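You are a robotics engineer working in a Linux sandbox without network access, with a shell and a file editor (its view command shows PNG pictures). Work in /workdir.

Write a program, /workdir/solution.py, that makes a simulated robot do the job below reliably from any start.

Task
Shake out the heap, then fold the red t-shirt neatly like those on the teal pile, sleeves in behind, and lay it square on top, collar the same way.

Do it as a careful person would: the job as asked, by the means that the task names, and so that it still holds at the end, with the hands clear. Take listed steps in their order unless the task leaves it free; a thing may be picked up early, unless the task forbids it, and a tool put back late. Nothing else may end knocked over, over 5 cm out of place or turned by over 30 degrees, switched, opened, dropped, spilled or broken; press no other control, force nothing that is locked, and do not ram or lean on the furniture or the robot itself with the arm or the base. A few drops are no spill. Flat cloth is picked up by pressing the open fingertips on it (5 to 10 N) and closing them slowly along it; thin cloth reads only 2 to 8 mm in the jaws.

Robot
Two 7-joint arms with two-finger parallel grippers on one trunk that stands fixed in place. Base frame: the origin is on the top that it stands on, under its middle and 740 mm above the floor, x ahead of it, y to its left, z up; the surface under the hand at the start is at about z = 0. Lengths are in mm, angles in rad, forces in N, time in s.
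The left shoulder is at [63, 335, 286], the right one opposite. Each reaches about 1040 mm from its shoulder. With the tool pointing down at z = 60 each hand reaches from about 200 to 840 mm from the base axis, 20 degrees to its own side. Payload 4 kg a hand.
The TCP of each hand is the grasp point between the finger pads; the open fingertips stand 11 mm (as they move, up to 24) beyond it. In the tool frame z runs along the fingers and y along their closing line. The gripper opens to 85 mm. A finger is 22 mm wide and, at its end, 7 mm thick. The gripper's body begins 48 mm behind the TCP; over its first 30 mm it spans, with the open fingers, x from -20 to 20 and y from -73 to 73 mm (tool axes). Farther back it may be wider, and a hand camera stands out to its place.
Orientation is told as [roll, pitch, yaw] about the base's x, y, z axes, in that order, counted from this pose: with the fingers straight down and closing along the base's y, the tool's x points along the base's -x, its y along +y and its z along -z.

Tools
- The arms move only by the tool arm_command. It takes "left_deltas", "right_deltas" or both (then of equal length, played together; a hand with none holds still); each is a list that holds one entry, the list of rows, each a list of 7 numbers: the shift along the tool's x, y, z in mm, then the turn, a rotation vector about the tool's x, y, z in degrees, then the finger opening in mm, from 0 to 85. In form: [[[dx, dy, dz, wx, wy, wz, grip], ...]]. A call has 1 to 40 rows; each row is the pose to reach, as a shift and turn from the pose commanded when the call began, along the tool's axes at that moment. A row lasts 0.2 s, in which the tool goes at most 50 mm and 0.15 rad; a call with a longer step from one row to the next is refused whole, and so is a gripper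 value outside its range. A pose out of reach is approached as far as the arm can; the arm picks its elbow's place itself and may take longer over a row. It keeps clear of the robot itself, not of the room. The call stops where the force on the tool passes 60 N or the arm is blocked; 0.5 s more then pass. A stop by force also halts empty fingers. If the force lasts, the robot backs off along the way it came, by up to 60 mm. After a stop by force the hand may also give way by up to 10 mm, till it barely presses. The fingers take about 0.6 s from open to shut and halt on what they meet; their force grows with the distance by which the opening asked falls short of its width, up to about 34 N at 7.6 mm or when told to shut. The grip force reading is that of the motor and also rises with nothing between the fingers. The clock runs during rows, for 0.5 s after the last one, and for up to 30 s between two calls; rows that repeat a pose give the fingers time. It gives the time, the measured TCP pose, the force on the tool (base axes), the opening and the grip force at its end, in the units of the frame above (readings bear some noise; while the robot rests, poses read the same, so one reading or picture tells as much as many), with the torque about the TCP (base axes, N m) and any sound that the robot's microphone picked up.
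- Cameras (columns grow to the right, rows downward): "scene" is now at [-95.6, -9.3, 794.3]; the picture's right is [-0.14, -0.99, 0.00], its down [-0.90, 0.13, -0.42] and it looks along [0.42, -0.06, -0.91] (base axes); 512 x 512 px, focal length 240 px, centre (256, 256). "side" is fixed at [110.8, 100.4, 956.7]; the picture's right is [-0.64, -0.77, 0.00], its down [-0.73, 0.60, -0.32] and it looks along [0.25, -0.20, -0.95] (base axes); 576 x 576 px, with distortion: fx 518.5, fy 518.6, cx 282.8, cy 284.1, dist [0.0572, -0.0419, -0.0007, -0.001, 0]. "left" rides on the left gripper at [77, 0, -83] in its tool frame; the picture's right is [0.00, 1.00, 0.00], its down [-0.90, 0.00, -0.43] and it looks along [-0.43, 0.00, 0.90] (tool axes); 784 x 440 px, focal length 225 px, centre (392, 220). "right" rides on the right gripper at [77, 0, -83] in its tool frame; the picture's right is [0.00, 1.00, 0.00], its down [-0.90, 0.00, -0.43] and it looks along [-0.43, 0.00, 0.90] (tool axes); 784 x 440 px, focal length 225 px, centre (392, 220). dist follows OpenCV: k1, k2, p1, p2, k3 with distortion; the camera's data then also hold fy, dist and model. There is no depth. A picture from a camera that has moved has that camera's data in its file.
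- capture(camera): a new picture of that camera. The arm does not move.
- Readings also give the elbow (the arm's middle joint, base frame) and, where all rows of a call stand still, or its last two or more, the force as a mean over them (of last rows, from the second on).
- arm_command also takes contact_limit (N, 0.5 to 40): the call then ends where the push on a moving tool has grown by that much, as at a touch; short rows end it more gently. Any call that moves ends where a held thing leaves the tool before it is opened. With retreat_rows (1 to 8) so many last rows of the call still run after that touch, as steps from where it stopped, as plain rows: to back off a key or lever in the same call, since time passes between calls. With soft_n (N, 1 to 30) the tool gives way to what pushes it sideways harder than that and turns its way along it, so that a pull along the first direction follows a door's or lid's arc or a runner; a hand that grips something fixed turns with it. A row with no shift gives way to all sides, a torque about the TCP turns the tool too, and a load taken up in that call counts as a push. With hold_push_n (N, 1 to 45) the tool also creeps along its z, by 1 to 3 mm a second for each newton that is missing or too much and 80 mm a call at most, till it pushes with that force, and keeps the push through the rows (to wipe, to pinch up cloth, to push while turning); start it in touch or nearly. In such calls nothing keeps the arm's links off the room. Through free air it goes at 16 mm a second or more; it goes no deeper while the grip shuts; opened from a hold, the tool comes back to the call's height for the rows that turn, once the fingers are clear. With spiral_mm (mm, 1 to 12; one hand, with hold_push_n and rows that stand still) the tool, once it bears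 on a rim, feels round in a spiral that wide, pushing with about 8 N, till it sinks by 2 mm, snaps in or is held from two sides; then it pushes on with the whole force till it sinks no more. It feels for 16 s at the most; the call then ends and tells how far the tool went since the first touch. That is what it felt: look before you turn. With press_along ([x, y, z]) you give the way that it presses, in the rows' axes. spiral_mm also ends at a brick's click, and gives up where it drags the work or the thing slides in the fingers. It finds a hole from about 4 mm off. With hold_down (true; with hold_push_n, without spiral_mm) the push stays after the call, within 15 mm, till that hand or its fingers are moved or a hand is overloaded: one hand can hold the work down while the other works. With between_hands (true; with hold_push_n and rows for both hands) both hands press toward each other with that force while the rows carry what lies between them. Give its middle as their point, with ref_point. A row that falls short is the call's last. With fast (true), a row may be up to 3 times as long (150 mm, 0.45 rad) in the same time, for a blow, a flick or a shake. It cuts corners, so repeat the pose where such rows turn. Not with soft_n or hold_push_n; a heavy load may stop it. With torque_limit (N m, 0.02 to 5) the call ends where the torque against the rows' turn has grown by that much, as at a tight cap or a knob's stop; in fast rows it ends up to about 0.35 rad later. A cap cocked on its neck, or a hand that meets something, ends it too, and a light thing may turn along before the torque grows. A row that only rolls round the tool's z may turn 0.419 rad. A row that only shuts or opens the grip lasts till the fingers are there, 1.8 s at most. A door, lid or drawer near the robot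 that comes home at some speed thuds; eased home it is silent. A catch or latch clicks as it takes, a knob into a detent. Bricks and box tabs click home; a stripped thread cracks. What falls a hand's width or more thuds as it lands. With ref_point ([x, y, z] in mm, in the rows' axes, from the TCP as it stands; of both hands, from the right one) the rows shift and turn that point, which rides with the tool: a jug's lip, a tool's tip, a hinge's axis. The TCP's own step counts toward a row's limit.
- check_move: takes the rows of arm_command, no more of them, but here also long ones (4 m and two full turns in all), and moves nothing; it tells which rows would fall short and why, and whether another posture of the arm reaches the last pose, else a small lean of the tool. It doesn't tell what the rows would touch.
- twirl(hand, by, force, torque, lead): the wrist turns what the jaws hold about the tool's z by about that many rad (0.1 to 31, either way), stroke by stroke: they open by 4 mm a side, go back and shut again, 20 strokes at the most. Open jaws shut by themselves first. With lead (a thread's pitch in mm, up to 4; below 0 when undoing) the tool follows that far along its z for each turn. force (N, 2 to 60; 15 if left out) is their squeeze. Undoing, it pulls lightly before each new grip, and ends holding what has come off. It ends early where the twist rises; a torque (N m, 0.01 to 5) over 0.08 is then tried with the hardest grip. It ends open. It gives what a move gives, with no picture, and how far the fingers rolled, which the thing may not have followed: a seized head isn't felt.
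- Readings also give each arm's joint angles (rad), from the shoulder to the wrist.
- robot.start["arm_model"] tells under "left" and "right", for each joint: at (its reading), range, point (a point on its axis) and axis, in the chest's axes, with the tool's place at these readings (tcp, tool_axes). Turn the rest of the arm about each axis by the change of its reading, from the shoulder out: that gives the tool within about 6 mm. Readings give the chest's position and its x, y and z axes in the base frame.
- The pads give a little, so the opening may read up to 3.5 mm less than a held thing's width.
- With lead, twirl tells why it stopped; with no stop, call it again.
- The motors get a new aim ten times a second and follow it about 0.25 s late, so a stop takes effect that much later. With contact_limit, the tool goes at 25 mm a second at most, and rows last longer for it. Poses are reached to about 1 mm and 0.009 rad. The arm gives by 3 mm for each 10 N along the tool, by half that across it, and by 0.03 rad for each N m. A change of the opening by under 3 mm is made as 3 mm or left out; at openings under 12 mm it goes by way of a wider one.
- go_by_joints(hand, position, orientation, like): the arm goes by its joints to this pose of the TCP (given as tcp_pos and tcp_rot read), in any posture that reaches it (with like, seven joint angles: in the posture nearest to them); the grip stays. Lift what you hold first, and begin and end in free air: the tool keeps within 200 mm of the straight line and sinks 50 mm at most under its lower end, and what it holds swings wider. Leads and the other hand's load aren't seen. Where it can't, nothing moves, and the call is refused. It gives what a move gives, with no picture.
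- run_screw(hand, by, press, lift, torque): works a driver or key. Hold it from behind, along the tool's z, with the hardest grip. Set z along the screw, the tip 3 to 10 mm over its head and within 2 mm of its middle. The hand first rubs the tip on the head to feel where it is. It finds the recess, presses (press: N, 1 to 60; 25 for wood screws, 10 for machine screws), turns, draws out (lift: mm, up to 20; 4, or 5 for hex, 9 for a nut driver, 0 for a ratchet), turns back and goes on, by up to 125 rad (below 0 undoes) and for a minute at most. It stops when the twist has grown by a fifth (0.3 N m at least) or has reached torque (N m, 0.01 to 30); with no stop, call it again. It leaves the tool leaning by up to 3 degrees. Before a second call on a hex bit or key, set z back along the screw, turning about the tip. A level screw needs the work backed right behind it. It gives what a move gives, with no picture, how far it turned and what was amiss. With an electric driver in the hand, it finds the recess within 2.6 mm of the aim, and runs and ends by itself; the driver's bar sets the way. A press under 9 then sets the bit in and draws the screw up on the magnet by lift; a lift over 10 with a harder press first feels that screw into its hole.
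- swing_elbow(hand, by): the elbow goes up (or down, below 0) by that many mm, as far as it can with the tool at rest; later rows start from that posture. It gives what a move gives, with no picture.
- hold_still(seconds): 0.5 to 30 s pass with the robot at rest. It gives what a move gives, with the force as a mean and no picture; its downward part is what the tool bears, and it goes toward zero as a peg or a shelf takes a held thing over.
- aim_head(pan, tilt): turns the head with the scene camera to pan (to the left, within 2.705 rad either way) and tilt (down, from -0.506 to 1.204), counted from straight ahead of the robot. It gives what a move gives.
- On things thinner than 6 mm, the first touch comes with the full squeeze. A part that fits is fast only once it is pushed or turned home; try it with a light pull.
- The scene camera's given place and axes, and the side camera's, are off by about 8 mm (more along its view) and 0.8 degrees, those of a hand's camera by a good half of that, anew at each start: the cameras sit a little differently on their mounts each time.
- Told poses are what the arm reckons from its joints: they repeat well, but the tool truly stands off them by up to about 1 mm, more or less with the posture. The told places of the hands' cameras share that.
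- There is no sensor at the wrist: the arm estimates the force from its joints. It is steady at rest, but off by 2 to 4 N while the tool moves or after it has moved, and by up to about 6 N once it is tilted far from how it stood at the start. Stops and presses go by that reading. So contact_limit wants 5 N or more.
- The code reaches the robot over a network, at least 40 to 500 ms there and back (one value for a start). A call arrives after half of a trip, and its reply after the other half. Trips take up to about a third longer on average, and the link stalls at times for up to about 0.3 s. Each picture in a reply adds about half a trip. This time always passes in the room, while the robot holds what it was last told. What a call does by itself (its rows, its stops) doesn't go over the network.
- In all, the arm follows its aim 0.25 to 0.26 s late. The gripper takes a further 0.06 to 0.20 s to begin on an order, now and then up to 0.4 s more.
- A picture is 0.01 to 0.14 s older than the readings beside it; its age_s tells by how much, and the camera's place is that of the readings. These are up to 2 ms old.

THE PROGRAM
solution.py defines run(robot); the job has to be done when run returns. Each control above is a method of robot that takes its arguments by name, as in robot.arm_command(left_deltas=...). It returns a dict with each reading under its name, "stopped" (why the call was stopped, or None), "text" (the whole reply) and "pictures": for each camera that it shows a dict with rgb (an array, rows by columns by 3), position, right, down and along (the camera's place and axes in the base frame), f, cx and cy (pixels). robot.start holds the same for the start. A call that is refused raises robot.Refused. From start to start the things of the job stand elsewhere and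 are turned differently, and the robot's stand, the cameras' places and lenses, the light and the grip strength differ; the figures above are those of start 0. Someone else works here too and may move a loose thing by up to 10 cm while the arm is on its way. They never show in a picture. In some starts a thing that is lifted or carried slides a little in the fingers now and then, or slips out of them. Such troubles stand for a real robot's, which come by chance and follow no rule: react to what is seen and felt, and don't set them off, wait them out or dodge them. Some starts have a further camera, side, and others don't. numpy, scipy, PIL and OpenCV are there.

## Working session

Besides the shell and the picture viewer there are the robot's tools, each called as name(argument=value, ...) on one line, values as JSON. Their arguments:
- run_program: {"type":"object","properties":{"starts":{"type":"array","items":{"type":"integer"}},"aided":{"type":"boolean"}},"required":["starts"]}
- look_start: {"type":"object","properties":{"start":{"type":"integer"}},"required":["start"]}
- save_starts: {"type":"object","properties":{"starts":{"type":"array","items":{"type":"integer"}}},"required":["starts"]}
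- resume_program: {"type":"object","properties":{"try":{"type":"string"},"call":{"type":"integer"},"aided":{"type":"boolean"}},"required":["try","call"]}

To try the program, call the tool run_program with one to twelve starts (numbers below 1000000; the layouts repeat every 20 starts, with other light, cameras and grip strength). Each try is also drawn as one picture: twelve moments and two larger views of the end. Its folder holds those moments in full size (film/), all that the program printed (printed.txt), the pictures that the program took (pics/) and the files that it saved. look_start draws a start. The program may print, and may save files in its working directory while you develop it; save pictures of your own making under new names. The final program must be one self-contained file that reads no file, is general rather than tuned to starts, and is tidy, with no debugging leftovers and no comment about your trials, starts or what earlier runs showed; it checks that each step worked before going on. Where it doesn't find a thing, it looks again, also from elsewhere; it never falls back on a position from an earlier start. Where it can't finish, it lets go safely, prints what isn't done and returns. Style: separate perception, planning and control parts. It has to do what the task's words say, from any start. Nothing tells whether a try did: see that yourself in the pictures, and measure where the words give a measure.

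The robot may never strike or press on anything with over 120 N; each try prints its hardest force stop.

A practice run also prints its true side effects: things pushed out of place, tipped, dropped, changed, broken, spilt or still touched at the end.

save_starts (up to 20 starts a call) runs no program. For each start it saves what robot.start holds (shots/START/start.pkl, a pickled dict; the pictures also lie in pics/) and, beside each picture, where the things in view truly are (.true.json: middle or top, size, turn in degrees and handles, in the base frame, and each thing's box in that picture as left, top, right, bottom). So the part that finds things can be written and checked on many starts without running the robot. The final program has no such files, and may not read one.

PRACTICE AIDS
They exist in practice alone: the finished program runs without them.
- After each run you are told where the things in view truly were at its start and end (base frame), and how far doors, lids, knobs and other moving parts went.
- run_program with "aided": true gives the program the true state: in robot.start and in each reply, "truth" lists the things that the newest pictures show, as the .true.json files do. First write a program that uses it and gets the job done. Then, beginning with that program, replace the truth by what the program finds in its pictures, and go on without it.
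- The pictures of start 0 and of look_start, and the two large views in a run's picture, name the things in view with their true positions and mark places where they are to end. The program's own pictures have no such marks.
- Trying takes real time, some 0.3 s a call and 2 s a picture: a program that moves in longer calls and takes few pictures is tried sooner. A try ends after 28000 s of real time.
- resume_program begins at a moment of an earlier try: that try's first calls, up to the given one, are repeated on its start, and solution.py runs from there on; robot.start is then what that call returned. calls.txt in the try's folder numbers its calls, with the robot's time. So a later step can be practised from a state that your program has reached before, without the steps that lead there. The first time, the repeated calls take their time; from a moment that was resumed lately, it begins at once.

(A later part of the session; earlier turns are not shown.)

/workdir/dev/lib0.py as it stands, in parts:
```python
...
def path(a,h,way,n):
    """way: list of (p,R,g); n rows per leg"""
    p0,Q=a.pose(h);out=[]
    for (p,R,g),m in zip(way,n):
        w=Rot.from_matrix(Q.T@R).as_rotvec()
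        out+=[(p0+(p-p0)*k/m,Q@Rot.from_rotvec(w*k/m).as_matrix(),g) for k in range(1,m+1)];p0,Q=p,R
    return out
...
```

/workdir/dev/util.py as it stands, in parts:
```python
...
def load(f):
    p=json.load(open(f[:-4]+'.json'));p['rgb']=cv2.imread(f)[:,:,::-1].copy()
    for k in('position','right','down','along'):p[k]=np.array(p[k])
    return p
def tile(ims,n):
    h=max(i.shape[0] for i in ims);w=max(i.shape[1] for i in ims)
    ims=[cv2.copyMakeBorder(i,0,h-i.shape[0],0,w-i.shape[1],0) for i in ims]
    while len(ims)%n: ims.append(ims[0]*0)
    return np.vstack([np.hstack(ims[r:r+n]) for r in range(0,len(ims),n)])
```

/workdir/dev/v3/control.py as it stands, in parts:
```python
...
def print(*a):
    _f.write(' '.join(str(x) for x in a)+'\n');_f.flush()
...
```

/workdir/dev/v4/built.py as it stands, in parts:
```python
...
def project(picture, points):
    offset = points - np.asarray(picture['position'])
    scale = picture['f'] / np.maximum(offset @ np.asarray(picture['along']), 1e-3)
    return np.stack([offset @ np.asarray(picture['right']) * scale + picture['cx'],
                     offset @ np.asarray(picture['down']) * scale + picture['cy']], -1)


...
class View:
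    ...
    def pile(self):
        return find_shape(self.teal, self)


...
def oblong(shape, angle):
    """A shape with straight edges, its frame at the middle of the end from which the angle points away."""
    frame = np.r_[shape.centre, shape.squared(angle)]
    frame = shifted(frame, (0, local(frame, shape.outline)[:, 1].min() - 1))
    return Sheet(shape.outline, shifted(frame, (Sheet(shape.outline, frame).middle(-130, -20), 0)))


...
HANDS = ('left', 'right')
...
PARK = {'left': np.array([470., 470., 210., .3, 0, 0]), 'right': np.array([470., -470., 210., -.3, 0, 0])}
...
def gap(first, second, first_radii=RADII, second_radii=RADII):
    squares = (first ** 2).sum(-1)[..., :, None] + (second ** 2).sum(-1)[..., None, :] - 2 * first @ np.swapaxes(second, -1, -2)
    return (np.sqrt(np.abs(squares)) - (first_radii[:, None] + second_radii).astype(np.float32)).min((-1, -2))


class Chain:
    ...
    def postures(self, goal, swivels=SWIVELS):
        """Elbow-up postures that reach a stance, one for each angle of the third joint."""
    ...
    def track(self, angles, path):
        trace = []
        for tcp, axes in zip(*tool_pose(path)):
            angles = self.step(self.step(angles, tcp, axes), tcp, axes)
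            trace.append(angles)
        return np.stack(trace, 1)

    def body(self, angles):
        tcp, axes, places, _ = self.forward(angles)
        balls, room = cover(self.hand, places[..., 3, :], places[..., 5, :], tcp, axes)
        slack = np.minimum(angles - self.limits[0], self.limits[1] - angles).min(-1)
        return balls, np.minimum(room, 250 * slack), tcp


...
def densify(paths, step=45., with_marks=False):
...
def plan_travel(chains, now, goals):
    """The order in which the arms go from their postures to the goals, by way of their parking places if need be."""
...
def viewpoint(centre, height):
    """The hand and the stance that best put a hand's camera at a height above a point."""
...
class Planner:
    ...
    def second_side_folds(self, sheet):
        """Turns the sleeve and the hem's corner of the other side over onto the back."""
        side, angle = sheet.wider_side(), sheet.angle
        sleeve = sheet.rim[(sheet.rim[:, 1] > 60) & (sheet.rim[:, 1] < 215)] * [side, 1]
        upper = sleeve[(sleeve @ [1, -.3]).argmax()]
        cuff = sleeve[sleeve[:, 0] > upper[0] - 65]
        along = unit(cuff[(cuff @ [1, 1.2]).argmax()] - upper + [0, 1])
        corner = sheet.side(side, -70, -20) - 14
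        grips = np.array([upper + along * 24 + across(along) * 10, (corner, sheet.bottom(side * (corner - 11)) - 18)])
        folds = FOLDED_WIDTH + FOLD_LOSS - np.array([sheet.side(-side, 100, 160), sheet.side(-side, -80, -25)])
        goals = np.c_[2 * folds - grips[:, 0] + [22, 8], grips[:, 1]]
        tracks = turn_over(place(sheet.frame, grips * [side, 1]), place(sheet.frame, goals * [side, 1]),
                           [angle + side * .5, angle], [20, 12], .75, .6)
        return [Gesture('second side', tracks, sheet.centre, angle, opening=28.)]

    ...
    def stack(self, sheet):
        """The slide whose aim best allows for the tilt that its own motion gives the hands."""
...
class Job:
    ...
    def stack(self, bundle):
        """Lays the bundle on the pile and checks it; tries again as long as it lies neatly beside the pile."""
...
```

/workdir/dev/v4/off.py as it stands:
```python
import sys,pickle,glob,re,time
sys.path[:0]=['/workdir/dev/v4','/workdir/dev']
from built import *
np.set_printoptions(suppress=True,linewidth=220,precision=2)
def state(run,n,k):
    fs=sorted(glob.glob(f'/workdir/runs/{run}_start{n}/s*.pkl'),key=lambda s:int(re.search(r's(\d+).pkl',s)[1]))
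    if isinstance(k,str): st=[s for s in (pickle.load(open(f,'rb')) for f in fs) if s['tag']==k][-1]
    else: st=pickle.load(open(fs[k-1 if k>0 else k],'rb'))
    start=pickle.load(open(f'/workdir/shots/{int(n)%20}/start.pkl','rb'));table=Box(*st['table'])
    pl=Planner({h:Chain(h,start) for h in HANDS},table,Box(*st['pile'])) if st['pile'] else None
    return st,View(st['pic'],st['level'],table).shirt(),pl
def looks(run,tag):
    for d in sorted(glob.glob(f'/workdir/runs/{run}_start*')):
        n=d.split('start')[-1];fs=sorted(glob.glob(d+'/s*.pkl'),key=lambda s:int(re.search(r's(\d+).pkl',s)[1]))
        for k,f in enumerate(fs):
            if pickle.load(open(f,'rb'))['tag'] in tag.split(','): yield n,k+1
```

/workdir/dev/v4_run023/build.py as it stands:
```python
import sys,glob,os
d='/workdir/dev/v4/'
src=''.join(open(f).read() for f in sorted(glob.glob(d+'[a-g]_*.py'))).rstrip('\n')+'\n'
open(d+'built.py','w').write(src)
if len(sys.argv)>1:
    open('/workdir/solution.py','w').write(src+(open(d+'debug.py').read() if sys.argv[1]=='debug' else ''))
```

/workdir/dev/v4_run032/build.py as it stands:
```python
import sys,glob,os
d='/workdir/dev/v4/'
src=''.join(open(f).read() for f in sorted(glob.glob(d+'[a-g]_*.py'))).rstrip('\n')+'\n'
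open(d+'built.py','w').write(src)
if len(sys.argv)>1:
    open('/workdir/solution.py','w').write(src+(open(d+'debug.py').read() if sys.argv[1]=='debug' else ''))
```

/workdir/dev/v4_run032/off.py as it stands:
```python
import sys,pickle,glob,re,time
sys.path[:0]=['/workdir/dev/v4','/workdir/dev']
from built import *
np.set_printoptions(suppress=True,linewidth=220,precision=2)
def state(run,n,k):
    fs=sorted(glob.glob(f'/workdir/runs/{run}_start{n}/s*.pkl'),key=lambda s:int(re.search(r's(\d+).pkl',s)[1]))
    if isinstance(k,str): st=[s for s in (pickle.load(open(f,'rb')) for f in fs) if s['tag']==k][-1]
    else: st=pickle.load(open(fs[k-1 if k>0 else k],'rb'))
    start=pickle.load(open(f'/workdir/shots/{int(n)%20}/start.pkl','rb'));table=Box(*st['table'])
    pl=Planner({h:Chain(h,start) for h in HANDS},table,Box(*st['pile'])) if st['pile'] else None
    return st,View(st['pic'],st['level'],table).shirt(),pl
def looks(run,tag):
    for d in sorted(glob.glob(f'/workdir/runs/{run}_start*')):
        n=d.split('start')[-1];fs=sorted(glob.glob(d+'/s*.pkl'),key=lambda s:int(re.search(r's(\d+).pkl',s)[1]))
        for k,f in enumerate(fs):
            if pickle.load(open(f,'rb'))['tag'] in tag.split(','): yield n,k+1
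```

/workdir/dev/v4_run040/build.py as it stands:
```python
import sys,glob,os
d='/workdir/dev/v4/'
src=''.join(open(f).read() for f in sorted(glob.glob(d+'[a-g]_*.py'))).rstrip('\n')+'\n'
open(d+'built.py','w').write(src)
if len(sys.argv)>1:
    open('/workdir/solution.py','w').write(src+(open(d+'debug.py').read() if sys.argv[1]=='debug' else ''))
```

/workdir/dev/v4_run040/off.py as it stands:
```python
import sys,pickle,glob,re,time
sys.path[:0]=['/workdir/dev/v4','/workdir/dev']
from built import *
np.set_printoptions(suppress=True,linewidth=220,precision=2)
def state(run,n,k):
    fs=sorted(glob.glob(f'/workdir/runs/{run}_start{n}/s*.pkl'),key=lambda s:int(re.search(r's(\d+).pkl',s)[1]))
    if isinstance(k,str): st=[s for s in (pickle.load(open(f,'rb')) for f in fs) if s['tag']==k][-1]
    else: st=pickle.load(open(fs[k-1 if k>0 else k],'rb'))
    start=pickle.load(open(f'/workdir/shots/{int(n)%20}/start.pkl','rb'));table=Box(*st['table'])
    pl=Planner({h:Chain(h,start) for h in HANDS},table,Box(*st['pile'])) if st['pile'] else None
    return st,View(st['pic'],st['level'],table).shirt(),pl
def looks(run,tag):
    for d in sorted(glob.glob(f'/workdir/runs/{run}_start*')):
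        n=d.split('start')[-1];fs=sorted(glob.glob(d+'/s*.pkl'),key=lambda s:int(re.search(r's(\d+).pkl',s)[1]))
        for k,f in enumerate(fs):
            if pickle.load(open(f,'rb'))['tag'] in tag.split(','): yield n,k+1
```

```bash
cd /workdir/dev/v4; python3 build.py debug; cat opts.py; echo; tail -4 /workdir/solution.py
```

```text
ROUNDS=2;SHAKES=12;SETBACKS=(Trouble,)

        print(f'Not done: {job.undone} ({trouble}).')


exec(open('/workdir/dev/v4/dbg.py').read())
```

run_program(starts=[62,68,69,71,88,89,91,65,66,70,72,78], aided=true)

```text
start 62: the program ran to its end; ended at 949 s after 311 calls; force stops 0; side effects: none; picture: runs/041_start62/film.png
truly, at the start (base frame, mm): small red t-shirt middle [258.0, 102.0, 33.0], its own corners (two of the hem, then the upper outer ends) [[308.0, 158.0, 2.0], [268.0, 111.0, 2.0], [156.0, 146.0, 1.0], [345.0, 91.0, 1.0]], the middle of its top edge [189.0, 52.0, 9.0], 19% lying open; folded teal t-shirt middle [449.0, -285.0, 31.0], turned -29.0 degrees; folded teal t-shirt middle [442.0, -281.0, 10.0], turned -31.0 degrees
truly, at the end (base frame, mm): small red t-shirt middle [437.0, -286.0, 54.0], its own corners (two of the hem, then the upper outer ends) [[407.0, -188.0, 50.0], [501.0, -233.0, 47.0], [410.0, -217.0, 66.0], [412.0, -239.0, 53.0]], the middle of its top edge [485.0, -183.0, 36.0], 28% lying open; folded teal t-shirt middle [449.0, -296.0, 31.0], turned -20.0 degrees; folded teal t-shirt middle [443.0, -282.0, 10.0], turned -31.0 degrees
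The red t-shirt lies folded on the pile.

start 68: the program ran to its end; ended at 514 s after 154 calls; force stops 0; side effects: none; picture: runs/041_start68/film.png
truly, at the start (base frame, mm): small red t-shirt middle [258.0, 102.0, 33.0], its own corners (two of the hem, then the upper outer ends) [[308.0, 158.0, 2.0], [268.0, 111.0, 2.0], [156.0, 146.0, 1.0], [345.0, 91.0, 1.0]], the middle of its top edge [189.0, 52.0, 9.0], 19% lying open; folded teal t-shirt middle [458.0, -317.0, 31.0], turned -26.0 degrees
truly, at the end (base frame, mm): small red t-shirt middle [457.0, -323.0, 55.0], its own corners (two of the hem, then the upper outer ends) [[457.0, -229.0, 51.0], [536.0, -248.0, 53.0], [457.0, -301.0, 63.0], [458.0, -290.0, 47.0]], the middle of its top edge [508.0, -229.0, 52.0], 27% lying open; folded teal t-shirt middle [457.0, -318.0, 31.0], turned -24.0 degrees; folded teal t-shirt middle [453.0, -315.0, 10.0], turned -28.0 degrees
The red t-shirt lies folded on the pile.

start 69: the program ran to its end; ended at 476 s after 172 calls; force stops 0; side effects: none; picture: runs/041_start69/film.png
truly, at the start (base frame, mm): small red t-shirt middle [252.0, 54.0, 33.0], its own corners (two of the hem, then the upper outer ends) [[201.0, -2.0, 2.0], [241.0, 45.0, 2.0], [353.0, 10.0, 1.0], [164.0, 64.0, 1.0]], the middle of its top edge [320.0, 104.0, 9.0], 20% lying open; folded teal t-shirt middle [488.0, -411.0, 31.0], turned -35.0 degrees; folded teal t-shirt middle [481.0, -405.0, 10.0], turned -37.0 degrees
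truly, at the end (base frame, mm): small red t-shirt middle [486.0, -434.0, 54.0], its own corners (two of the hem, then the upper outer ends) [[500.0, -347.0, 50.0], [558.0, -393.0, 54.0], [529.0, -433.0, 57.0], [520.0, -425.0, 63.0]], the middle of its top edge [559.0, -344.0, 44.0], 29% lying open; folded teal t-shirt middle [488.0, -411.0, 31.0], turned -35.0 degrees
The red t-shirt lies folded on the pile.

start 71: the program ran to its end; ended at 331 s after 111 calls; force stops 0; side effects: none; picture: runs/041_start71/film.png
truly, at the start (base frame, mm): small red t-shirt middle [258.0, 102.0, 33.0], its own corners (two of the hem, then the upper outer ends) [[308.0, 158.0, 2.0], [268.0, 111.0, 2.0], [156.0, 146.0, 1.0], [345.0, 91.0, 1.0]], the middle of its top edge [189.0, 52.0, 9.0], 19% lying open; folded teal t-shirt middle [440.0, -305.0, 31.0], turned -33.0 degrees; folded teal t-shirt middle [433.0, -299.0, 10.0], turned -36.0 degrees
truly, at the end (base frame, mm): small red t-shirt middle [444.0, -315.0, 54.0], its own corners (two of the hem, then the upper outer ends) [[467.0, -226.0, 48.0], [534.0, -303.0, 51.0], [537.0, -339.0, 69.0], [491.0, -295.0, 60.0]], the middle of its top edge [512.0, -219.0, 45.0], 28% lying open; folded teal t-shirt middle [441.0, -306.0, 31.0], turned -33.0 degrees; folded teal t-shirt middle [433.0, -299.0, 10.0], turned -36.0 degrees
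The red t-shirt lies folded on the pile.

start 88: the program ran to its end; ended at 405 s after 114 calls; force stops 0; side effects: none; picture: runs/041_start88/film.png
truly, at the start (base frame, mm): small red t-shirt middle [258.0, 102.0, 33.0], its own corners (two of the hem, then the upper outer ends) [[308.0, 158.0, 2.0], [268.0, 111.0, 2.0], [156.0, 146.0, 1.0], [345.0, 91.0, 1.0]], the middle of its top edge [189.0, 52.0, 9.0], 19% lying open; folded teal t-shirt middle [459.0, -317.0, 31.0], turned -26.0 degrees; folded teal t-shirt middle [453.0, -315.0, 10.0], turned -29.0 degrees
truly, at the end (base frame, mm): small red t-shirt middle [458.0, -338.0, 54.0], its own corners (two of the hem, then the upper outer ends) [[464.0, -264.0, 50.0], [529.0, -306.0, 49.0], [467.0, -269.0, 60.0], [388.0, -282.0, 53.0]], the middle of its top edge [505.0, -227.0, 43.0], 29% lying open; folded teal t-shirt middle [460.0, -318.0, 31.0], turned -26.0 degrees; folded teal t-shirt middle [453.0, -315.0, 10.0], turned -28.0 degrees
The red t-shirt lies folded on the pile.

start 89: the program ran to its end; ended at 627 s after 183 calls; force stops 0; side effects: none; picture: runs/041_start89/film.png
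truly, at the start (base frame, mm): small red t-shirt middle [252.0, 54.0, 33.0], its own corners (two of the hem, then the upper outer ends) [[201.0, -2.0, 2.0], [241.0, 45.0, 2.0], [353.0, 10.0, 1.0], [164.0, 64.0, 1.0]], the middle of its top edge [320.0, 104.0, 9.0], 20% lying open; folded teal t-shirt middle [488.0, -411.0, 31.0], turned -35.0 degrees; folded teal t-shirt middle [481.0, -405.0, 10.0], turned -37.0 degrees
truly, at the end (base frame, mm): small red t-shirt middle [484.0, -417.0, 53.0], its own corners (two of the hem, then the upper outer ends) [[490.0, -324.0, 47.0], [595.0, -390.0, 50.0], [566.0, -444.0, 56.0], [534.0, -394.0, 61.0]], the middle of its top edge [554.0, -327.0, 45.0], 29% lying open; folded teal t-shirt middle [492.0, -414.0, 31.0], turned -33.0 degrees; folded teal t-shirt middle [481.0, -405.0, 10.0], turned -37.0 degrees
The red t-shirt lies folded on the pile.

start 91: the program ran to its end; ended at 595 s after 200 calls; force stops 0; side effects: none; picture: runs/041_start91/film.png
truly, at the start (base frame, mm): small red t-shirt middle [258.0, 102.0, 33.0], its own corners (two of the hem, then the upper outer ends) [[308.0, 158.0, 2.0], [268.0, 111.0, 2.0], [156.0, 146.0, 1.0], [345.0, 91.0, 1.0]], the middle of its top edge [189.0, 52.0, 9.0], 19% lying open; folded teal t-shirt middle [440.0, -305.0, 31.0], turned -33.0 degrees; folded teal t-shirt middle [433.0, -299.0, 10.0], turned -36.0 degrees
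truly, at the end (base frame, mm): small red t-shirt middle [432.0, -302.0, 53.0], its own corners (two of the hem, then the upper outer ends) [[437.0, -195.0, 50.0], [515.0, -266.0, 53.0], [493.0, -287.0, 46.0], [440.0, -261.0, 48.0]], the middle of its top edge [499.0, -214.0, 43.0], 29% lying open; folded teal t-shirt middle [444.0, -307.0, 31.0], turned -32.0 degrees; folded teal t-shirt middle [433.0, -299.0, 10.0], turned -36.0 degrees
The red t-shirt lies folded on the pile.

start 65: the program ran to its end; ended at 811 s after 274 calls; force stops 0; side effects: none; picture: runs/041_start65/film.png
truly, at the start (base frame, mm): small red t-shirt middle [196.0, -40.0, 33.0], its own corners (two of the hem, then the upper outer ends) [[121.0, -44.0, 2.0], [182.0, -39.0, 2.0], [236.0, -142.0, 1.0], [141.0, 30.0, 1.0]], the middle of its top edge [279.0, -53.0, 9.0], 19% lying open
truly, at the end (base frame, mm): small red t-shirt middle [347.0, -52.0, 14.0], its own corners (two of the hem, then the upper outer ends) [[281.0, -116.0, 14.0], [259.0, -38.0, 14.0], [328.0, -104.0, 23.0], [317.0, -110.0, 9.0]], the middle of its top edge [288.0, -50.0, 43.0], 27% lying open; folded teal t-shirt middle [343.0, 419.0, 31.0], turned 72.0 degrees; folded teal t-shirt middle [344.0, 414.0, 10.0], turned 69.0 degrees
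Not done: the shirt is not folded neatly or laid on the pile (a fold did not come out neat).

start 66: the program ran to its end; ended at 328 s after 110 calls; force stops 0; side effects: none; picture: runs/041_start66/film.png
truly, at the start (base frame, mm): small red t-shirt middle [184.0, -60.0, 33.0], its own corners (two of the hem, then the upper outer ends) [[259.0, -56.0, 2.0], [198.0, -61.0, 2.0], [144.0, 42.0, 1.0], [239.0, -130.0, 1.0]], the middle of its top edge [101.0, -47.0, 9.0], 20% lying open
truly, at the end (base frame, mm): small red t-shirt middle [358.0, 451.0, 55.0], its own corners (two of the hem, then the upper outer ends) [[277.0, 439.0, 50.0], [286.0, 496.0, 48.0], [324.0, 441.0, 60.0], [331.0, 389.0, 52.0]], the middle of its top edge [242.0, 458.0, 45.0], 28% lying open; folded teal t-shirt middle [341.0, 444.0, 31.0], turned 86.0 degrees; folded teal t-shirt middle [343.0, 445.0, 10.0], turned 83.0 degrees
The red t-shirt lies folded on the pile.

start 70: the program ran to its end; ended at 518 s after 172 calls; force stops 0; side effects: none; picture: runs/041_start70/film.png
truly, at the start (base frame, mm): small red t-shirt middle [196.0, -40.0, 33.0], its own corners (two of the hem, then the upper outer ends) [[121.0, -44.0, 2.0], [182.0, -39.0, 2.0], [236.0, -142.0, 1.0], [141.0, 30.0, 1.0]], the middle of its top edge [279.0, -53.0, 9.0], 19% lying open; folded teal t-shirt middle [356.0, 338.0, 31.0], turned 70.0 degrees; folded teal t-shirt middle [358.0, 331.0, 10.0], turned 67.0 degrees
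truly, at the end (base frame, mm): small red t-shirt middle [368.0, 326.0, 54.0], its own corners (two of the hem, then the upper outer ends) [[282.0, 313.0, 51.0], [307.0, 391.0, 49.0], [321.0, 309.0, 65.0], [335.0, 275.0, 51.0]], the middle of its top edge [258.0, 354.0, 43.0], 29% lying open; folded teal t-shirt middle [356.0, 338.0, 31.0], turned 70.0 degrees; folded teal t-shirt middle [358.0, 331.0, 10.0], turned 67.0 degrees
The red t-shirt lies folded on the pile.

start 72: the program ran to its end; ended at 361 s after 108 calls; force stops 0; side effects: none; picture: runs/041_start72/film.png
truly, at the start (base frame, mm): small red t-shirt middle [184.0, -60.0, 33.0], its own corners (two of the hem, then the upper outer ends) [[259.0, -56.0, 2.0], [198.0, -61.0, 2.0], [144.0, 42.0, 1.0], [239.0, -130.0, 1.0]], the middle of its top edge [101.0, -47.0, 9.0], 20% lying open
truly, at the end (base frame, mm): small red t-shirt middle [351.0, 412.0, 53.0], its own corners (two of the hem, then the upper outer ends) [[293.0, 352.0, 49.0], [273.0, 434.0, 51.0], [309.0, 394.0, 49.0], [304.0, 420.0, 51.0]], the middle of its top edge [252.0, 358.0, 43.0], 30% lying open; folded teal t-shirt middle [351.0, 407.0, 31.0], turned 118.0 degrees; folded teal t-shirt middle [355.0, 409.0, 10.0], turned 115.0 degrees
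The red t-shirt lies folded on the pile.

start 78: the program ran to its end; ended at 346 s after 111 calls; force stops 0; side effects: none; picture: runs/041_start78/film.png
truly, at the start (base frame, mm): small red t-shirt middle [184.0, -60.0, 33.0], its own corners (two of the hem, then the upper outer ends) [[259.0, -56.0, 2.0], [198.0, -61.0, 2.0], [144.0, 42.0, 1.0], [239.0, -130.0, 1.0]], the middle of its top edge [101.0, -47.0, 9.0], 20% lying open; folded teal t-shirt middle [346.0, 386.0, 31.0], turned 108.0 degrees; folded teal t-shirt middle [348.0, 379.0, 10.0], turned 105.0 degrees
truly, at the end (base frame, mm): small red t-shirt middle [353.0, 392.0, 54.0], its own corners (two of the hem, then the upper outer ends) [[262.0, 333.0, 53.0], [265.0, 407.0, 47.0], [277.0, 438.0, 55.0], [416.0, 353.0, 58.0]], the middle of its top edge [249.0, 364.0, 49.0], 28% lying open; folded teal t-shirt middle [346.0, 386.0, 31.0], turned 108.0 degrees; folded teal t-shirt middle [348.0, 379.0, 10.0], turned 105.0 degrees
The red t-shirt lies folded on the pile.
```

```bash
cd /workdir; cat > dev/v4/summ.sh <<'EOF'
cd /workdir; for d in runs/$1_*; do echo -n "== ${d#runs/} "; grep -E '^(GESTURE|TROUBLE|MISAL|CRASH|CHECK as_(half|strip|bundle) [01]*0)' $d/log.txt | cut -c1-110 | awk '{ if ($1=="GESTURE") printf "%s ", $2; else printf "\n     %s\n     ", $0 }' | grep -v '^ *$'; done
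EOF
sh dev/v4/summ.sh 041; cd dev/v4; rm -f /workdir/tmp/o.jpg; python3 ends.py 041 cross,stack
```

```text
== 041_start62 draw stretch turn turn spread hem first second cross 
     TROUBLE the fingers hold no cloth
     cross stack 
     CHECK as_bundle 111011 L 221 w 186 175 176 over 13 em [  6.4 145.8] cr 36 sq 0.00 bot [-130. -130.   -0.   -6.
     TROUBLE the shirt did not stay neat and square
     draw draw stretch spread first second cross 
     TROUBLE the fingers hold no cloth
     cross stack 
     MISALIGN 13 off [-5.  -9.3] 0.04 [175.3 217.8] [173.7 212.4] [449.0, -296.0, 31.0] -20.0
== 041_start65 draw stretch spread first second cross stack 
     MISALIGN 22 off [15.5  0.9] -0.04 [179.5 221.4] [170.3 209.8] [343.0, 419.0, 31.0] 72.0
     TROUBLE the shirt did not stay neat and square
     draw stretch corners sleeve stretch spread turn spread first second cross 
     CHECK as_bundle 110111 L 209 w 190 184 186 over 3 em [ 10.5 136.4] cr 1216 sq 0.00 bot [ -76.  -76.   -1.   -7
     CHECK as_strip 0001 L 181 w 186 191 190 over 29 em [-11.1  74.7] cr 304 sq 0.00 bot [-11. -11.  26.   3. -13. 
     TROUBLE a fold did not come out neat
== 041_start66 draw stretch hem first second cross stack 
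     MISALIGN 13 off [10.1  2.8] -0.02 [177.  222.1] [171.7 211.3] [341.0, 444.0, 31.0] 86.0
== 041_start68 draw stretch sleeve stretch turn spread first second cross stack 
     MISALIGN 14 off [-1.4 -1.7] 0.09 [171.6 212.8] [171.4 210.2] [457.0, -318.0, 31.0] -24.0
== 041_start69 draw stretch spread sleeve stretch spread first second cross stack 
     TROUBLE the arms found no clear way
     MISALIGN 17 off [6.6 9.1] 0.07 [190.  226.1] [179.6 221. ] [488.0, -411.0, 31.0] -35.0
== 041_start70 draw stretch spread turn spread hem spread first second cross stack 
     MISALIGN 14 off [-7.2  4. ] 0.06 [181.4 221.5] [174.6 215.7] [356.0, 338.0, 31.0] 70.0
== 041_start71 draw stretch spread first second cross stack 
     MISALIGN 12 off [ 4.8 -5.7] -0.05 [182.7 221. ] [173.2 212.6] [441.0, -306.0, 31.0] -33.0
== 041_start72 draw stretch spread first second cross stack 
     MISALIGN 12 off [ 3.5 -7.4] -0.04 [185.1 219.1] [170.7 211.3] [351.0, 407.0, 31.0] 118.0
== 041_start78 draw stretch hem first second cross stack 
     MISALIGN 11 off [2.4 0.5] -0.05 [191.3 212.3] [177.4 217.9] [346.0, 386.0, 31.0] 108.0
== 041_start88 draw stretch spread first second cross stack 
     MISALIGN 16 off [8.2 7.5] 0.04 [172.  226.6] [171.8 212.4] [460.0, -318.0, 31.0] -26.0
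== 041_start89 draw stretch corners sleeve stretch corners turn spread first second cross stack 
     MISALIGN 6 off [-2.1 -2.5] 0.01 [184.7 217.3] [173.3 212.4] [492.0, -414.0, 31.0] -33.0
== 041_start91 draw stretch sleeve stretch spread spread sleeve stretch spread first second cross stack 
     MISALIGN 16 off [-10.2  -8.6] -0.03 [187.5 222.9] [177.1 217.5] [444.0, -307.0, 31.0] -32.0
```

View /workdir/tmp/o.jpg

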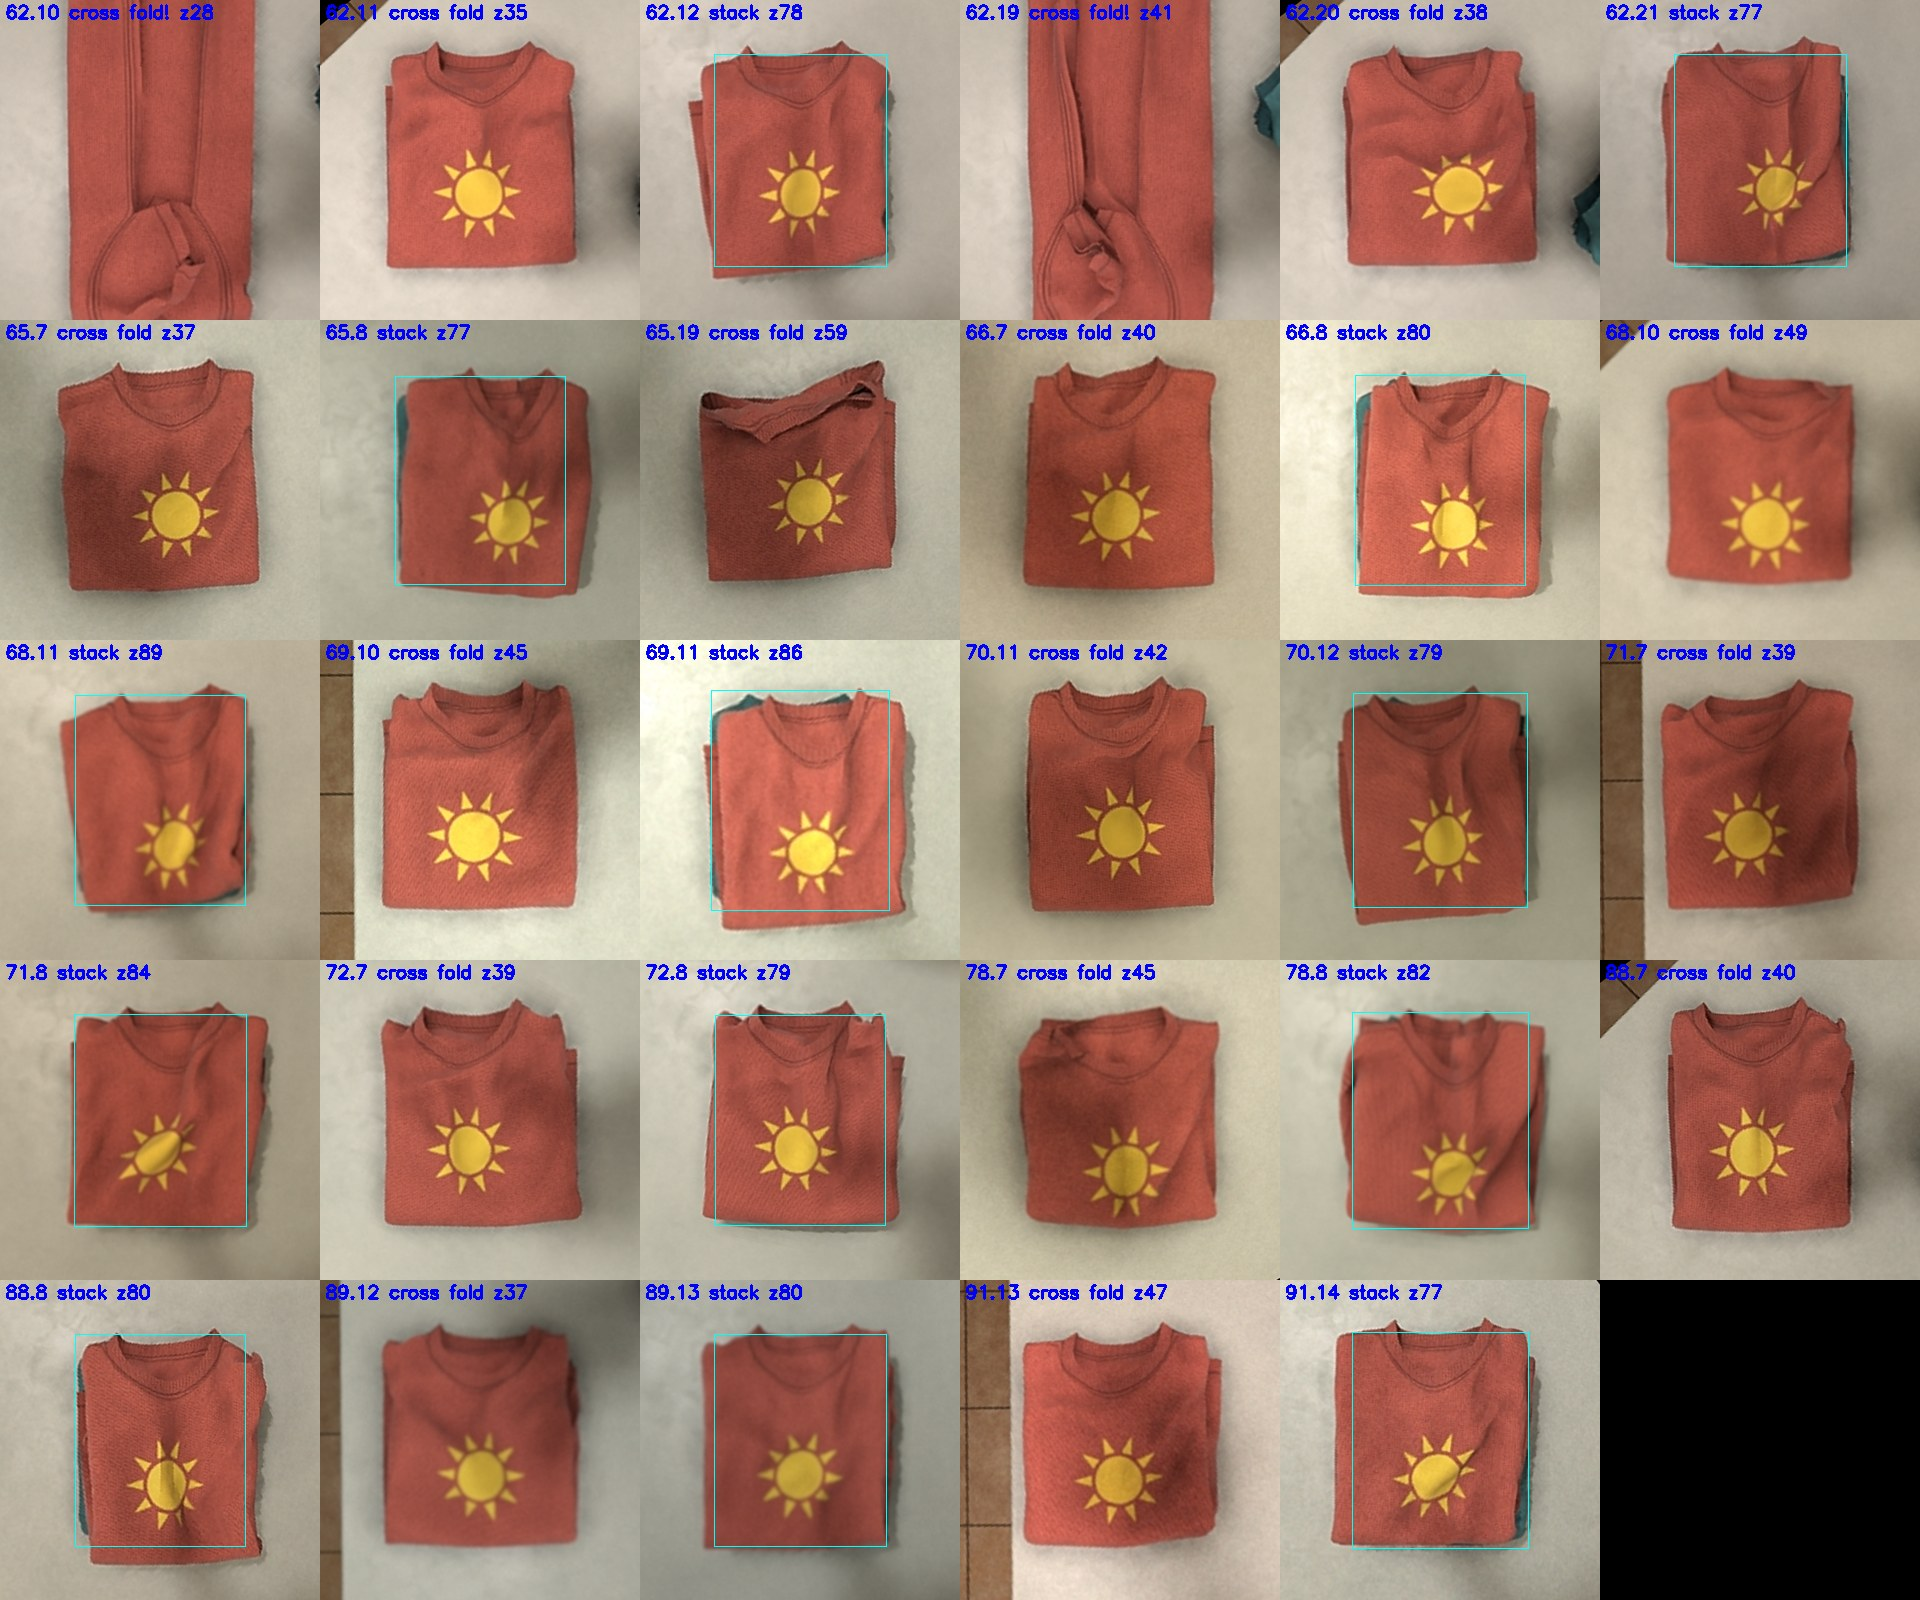

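```bash
cd /workdir; grep -B12 -A8 'no clear way' runs/041_start69/log.txt | cut -c1-260; ls runs/041_start71 runs/041_start71/film; grep -n 'hold no cloth' -B6 runs/041_start62/log.txt | cut -c1-200
```

```text
  #144 arm/pinch cpu 0.0 real 15 clk 426.7  l [419, -44, 31] F[3, 1, 3] w7.7 r [504, -133, 32] F[2, 0, 0] w6.4
  #145 arm/perform cpu 0.0 real 111 clk 435.4  l [353, -397, 131] F[0, 2, -2] w7.0 r [443, -324, 132] F[-2, 0, -2] w5.8
  #146 arm/perform cpu 0.0 real 51 clk 438.6  l [488, -500, 73] F[-1, 5, 2] w7.0 r [576, -426, 78] F[-4, 0, 0] w5.8
  #147 arm/perform cpu 0.0 real 38 clk 441.2  l [489, -502, 78] F[0, 0, 1] w53.1 r [576, -426, 78] F[-3, 0, -1] w52.5
  #148 arm/perform cpu 0.0 real 13 clk 442.9  l [488, -502, 165] F[-2, 1, -4] w51.8 r [579, -429, 179] F[-2, 0, -2] w52.5
  #149 go_/go_by_joints cpu 0.1 real 5 clk 447.3  l [488, -503, 165] F[-1, 2, -2] w51.8 r [430, -404, 343] F[-4, 2, 0] w52.5
   REFUSED go_by_joints it found no way there; nothing moved
   REFUSED go_by_joints it found no way there; nothing moved
   REFUSED go_by_joints it found no way there; nothing moved
   REFUSED go_by_joints it found no way there; nothing moved
   REFUSED go_by_joints it found no way there; nothing moved
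   REFUSED go_by_joints it found no way there; nothing moved
TROUBLE the arms found no clear way
  #156 arm/<lambda> cpu 0.0 real 1 clk 448.9  l [489, -503, 165] F[-1, 2, -2] w51.8 r [430, -404, 343] F[-4, 2, 0] w52.5
  #157 arm/<lambda> cpu 0.0 real 1 clk 450.5  l [489, -503, 165] F[-1, 2, -2] w40.0 r [430, -404, 343] F[-4, 2, 1] w40.3
  #158 arm/<lambda> cpu 0.0 real 1 clk 451.3  l [488, -503, 165] F[-1, 2, -2] w40.0 r [430, -404, 343] F[-4, 2, 1] w40.3
   REFUSED go_by_joints it found no way there; nothing moved
   REFUSED go_by_joints it found no way there; nothing moved
  #161 go_/go_by_joints cpu 0.0 real 6 clk 458.4  l [470, 470, 234] F[2, 0, -2] w40.0 r [430, -404, 343] F[-4, 2, 1] w40.3
  #162 go_/go_by_joints cpu 0.0 real 2 clk 460.3  l [470, 470, 234] F[2, 0, -2] w40.0 r [470, -470, 234] F[-2, 1, -1] w40.3
  #163 go_/go_by_joints cpu 0.0 real 3 clk 463.8  l [358, 41, 394] F[1, 2, -2] w40.0 r [470, -470, 234] F[-2, 1, -1] w40.3
runs/041_start71:
calls.txt
film
film.png
log.txt
pics
printed.txt
s1.pkl
s1.png
s2.pkl
s2.png
s3.pkl
s3.png
s4.pkl
s4.png
s5.pkl
s5.png
s6.pkl
s6.png
s7.pkl
s7.png
s8.pkl
s8.png
solution.py

runs/041_start71/film:
00_0s.png
01_22s.png
02_45s.png
03_67s.png
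04_86s.png
05_112s.png
06_131s.png
07_168s.png
08_205s.png
09_241s.png
10_295s.png
11_331s.png
170-  #138 go_/go_by_joints cpu 0.8 real 11 clk 404.5  l [160, 65, 144] F[1, 1, -2] w85.2 r [471, -469, 234] F[1, 2, -1] w32.1
171-  #139 go_/go_by_joints cpu 0.0 real 12 clk 413.9  l [160, 65, 145] F[1, 1, -2] w85.2 r [171, -77, 144] F[3, 1, 0] w32.1
172-  #140 arm/pinch cpu 0.0 real 5 clk 415.4  l [159, 65, 32] F[-1, 1, -1] w39.6 r [171, -78, 32] F[1, 1, 0] w39.9
173-  #141 arm/pinch cpu 0.0 real 9 clk 416.4  l [160, 64, 28] F[-1, 0, 1] w39.6 r [171, -78, 28] F[0, 0, 1] w39.9
174-  #142 arm/pinch cpu 0.0 real 16 clk 417.8  l [161, 64, 28] F[1, 2, 4] w0.0 r [172, -77, 28] F[1, 0, 7] w3.9
175-  #143 arm/pinch cpu 0.0 real 23 clk 419.7  l [160, 65, 30] F[0, 2, -4] w0.0 r [171, -77, 32] F[1, 0, 1] w3.9
176:TROUBLE the fingers hold no cloth
--
337-  #269 go_/go_by_joints cpu 0.6 real 8 clk 812.7  l [191, 47, 144] F[0, 3, 0] w84.9 r [470, -470, 234] F[1, 1, -1] w31.5
338-  #270 go_/go_by_joints cpu 0.0 real 9 clk 821.9  l [192, 47, 144] F[0, 3, -1] w84.9 r [186, -94, 144] F[1, -2, 1] w31.5
339-  #271 arm/pinch cpu 0.0 real 4 clk 823.3  l [191, 48, 31] F[-1, 2, -1] w39.9 r [186, -94, 31] F[0, 1, 2] w39.6
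340-  #272 arm/pinch cpu 0.0 real 7 clk 824.3  l [192, 47, 27] F[-1, 2, 0] w40.5 r [186, -94, 29] F[2, 1, 1] w39.6
341-  #273 arm/pinch cpu 0.0 real 11 clk 825.7  l [193, 46, 29] F[3, 1, 5] w0.0 r [186, -94, 28] F[0, 2, 7] w3.6
342-  #274 arm/pinch cpu 0.0 real 11 clk 827.0  l [192, 47, 30] F[2, 1, -4] w0.0 r [186, -94, 32] F[1, 1, 1] w3.6
343:TROUBLE the fingers hold no cloth
```

View /workdir/runs/041_start71/film.png

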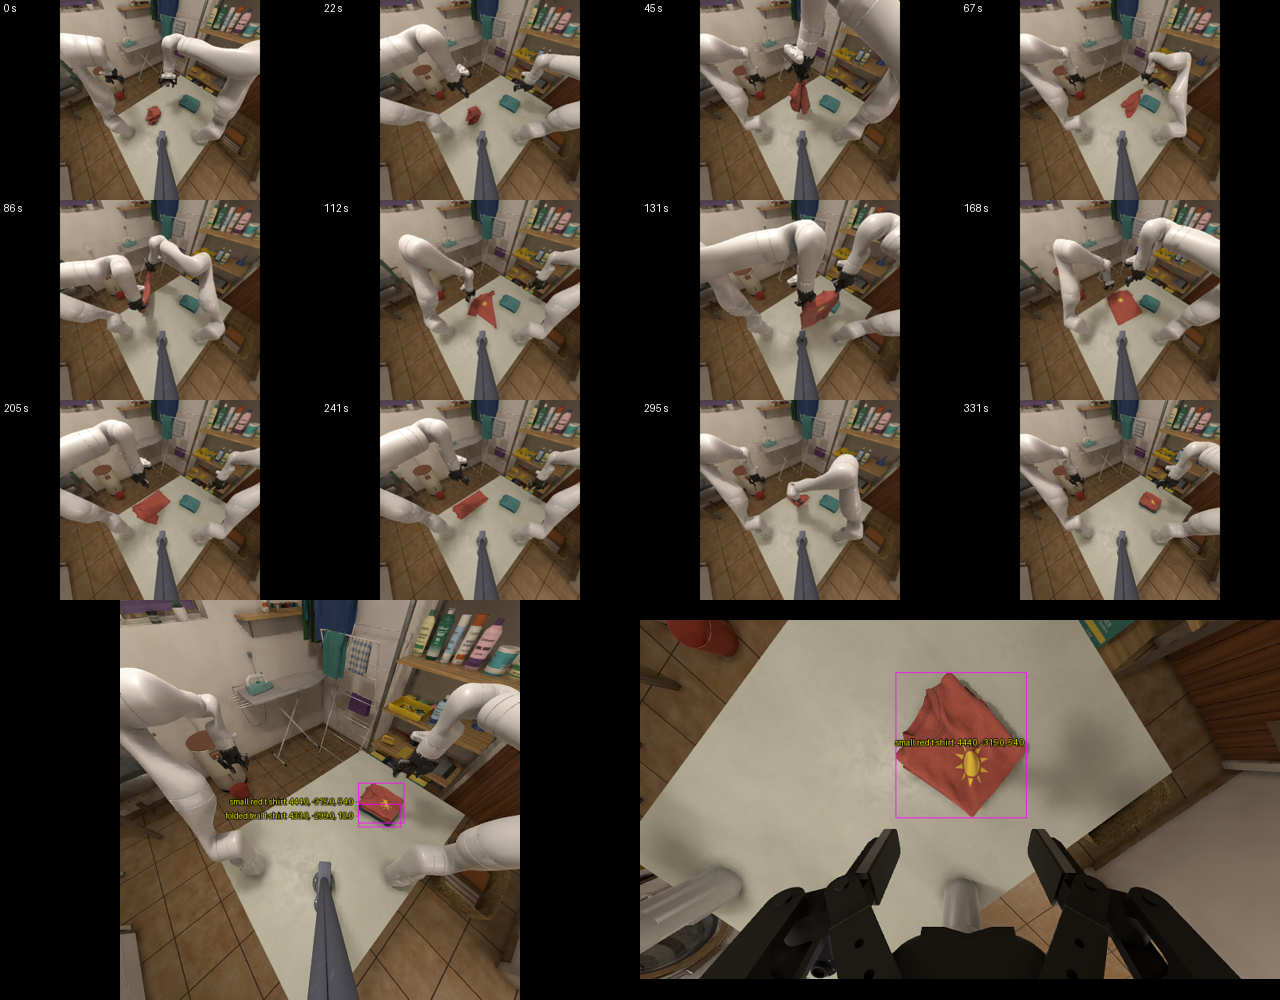

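```bash
cd /workdir/dev/v4; cat > t_tr.py <<'EOF'
from off import *
import built
for run in ['041']:
 for n,k in looks(run,'stack'):
    if n not in('69','89','68','62','66'): continue
    s0,h0,_=state(run,n,k-1);s1,h1,pl=state(run,n,k);B=oblong(h0,s0['angle'])
    p=pl.stack(B);C=pl.chains
    now={h:C[h].track(p.motion.postures[h][None],densify({h:p.motion.paths[h]})[h])[0,-1] for h in HANDS}
    hand,goal=viewpoint(pl.pile.frame[:2],440.);goals={**PARK,hand:goal}
    G={h:(goals[h],C[h].postures(goals[h],[0.])[0]) for h in HANDS}
    for moves in plan_travel(C,now,G)[:3]:
        at=dict(now);o=[]
        for h,g,a in moves:
            gs=gap(C[h].body(np.linspace(at[h],a,16))[0],C[HANDS[h=='left']].body(at[HANDS[h=='left']])[0]);at[h]=a
            o.append('%s%s %d/%d/%d'%(h[0],'P' if g is PARK[h] else 'G',gs[0],gs.min(),gs[-1]))
        print(n,k,o)
EOF
python3 t_tr.py; python3 - <<'EOF'
import sys;sys.path.insert(0,'/workdir/dev');sys.path.insert(0,'/workdir/dev/v4')
from util import *
import re
ims=[]
for d in sorted(glob.glob('/workdir/runs/041_start*')):
    n=d.split('start')[-1]
    fs=sorted(glob.glob(d+'/s*.pkl'),key=lambda s:int(re.search(r's(\d+).pkl',s)[1]))
    S=[pickle.load(open(f,'rb')) for f in fs]
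    for k,st in enumerate(S):
        if st['tag']!='second side': continue
        c=st['centre'];a=st['angle'];u=np.array([np.cos(a),np.sin(a)]);v=np.array([-u[1],u[0]])
        I,J=np.meshgrid(np.arange(-235,235,1.),np.arange(-125,125,1.),indexing='ij');P=c+I[...,None]*u+J[...,None]*v
        im=cv2.remap(st['pic']['rgb'],(project(st['pic'],np.dstack([P,np.full(I.shape,st['level'])]))-.5).astype(np.float32),None,cv2.INTER_CUBIC)[:,:,::-1].copy()
        cv2.putText(im,'%s.%d z%s'%(n,k+1,'/'.join('%d'%s['truth']['top_z'] for s in S[k-1:k+3])),(5,465),0,.6,(255,0,0),2);ims.append(im)
cv2.imwrite('/workdir/tmp/o.jpg',tile(ims,7),[cv2.IMWRITE_JPEG_QUALITY,88])
EOF
```

```text
62 12 ['lP 37/-27/564', 'rG 564/564/564']
62 12 ['lP 37/-27/564', 'rG 564/564/564']
62 12 ['lP 37/-27/564', 'rP 564/564/564', 'rG 564/564/564']
62 21 ['lP 38/-35/564', 'rG 564/564/564']
62 21 ['lP 38/-35/564', 'rG 564/564/564']
62 21 ['lP 38/-35/564', 'rP 564/564/564', 'rG 564/564/564']
66 8 ['lG 52/-12/-12', 'rP -12/-12/560']
66 8 ['lP 52/52/54', 'rP 54/19/564', 'lG 564/560/560']
66 8 ['lP 52/52/54', 'rP 54/19/564', 'lG 564/560/560']
68 11 ['lP 40/-35/564', 'rG 564/564/564']
68 11 ['lP 40/-35/564', 'rG 564/564/564']
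68 11 ['rP 40/-35/15', 'lP 15/15/564', 'rG 564/564/564']
69 11 ['rG 36/9/9', 'lP 9/9/564']
69 11 ['lP 36/-28/564', 'rG 564/564/564']
69 11 ['lP 36/-28/564', 'rG 564/564/564']
89 13 ['rG 37/4/4', 'lP 4/4/564']
89 13 ['lP 37/-31/564', 'rG 564/564/564']
89 13 ['lP 37/-31/564', 'rG 564/564/564']
```

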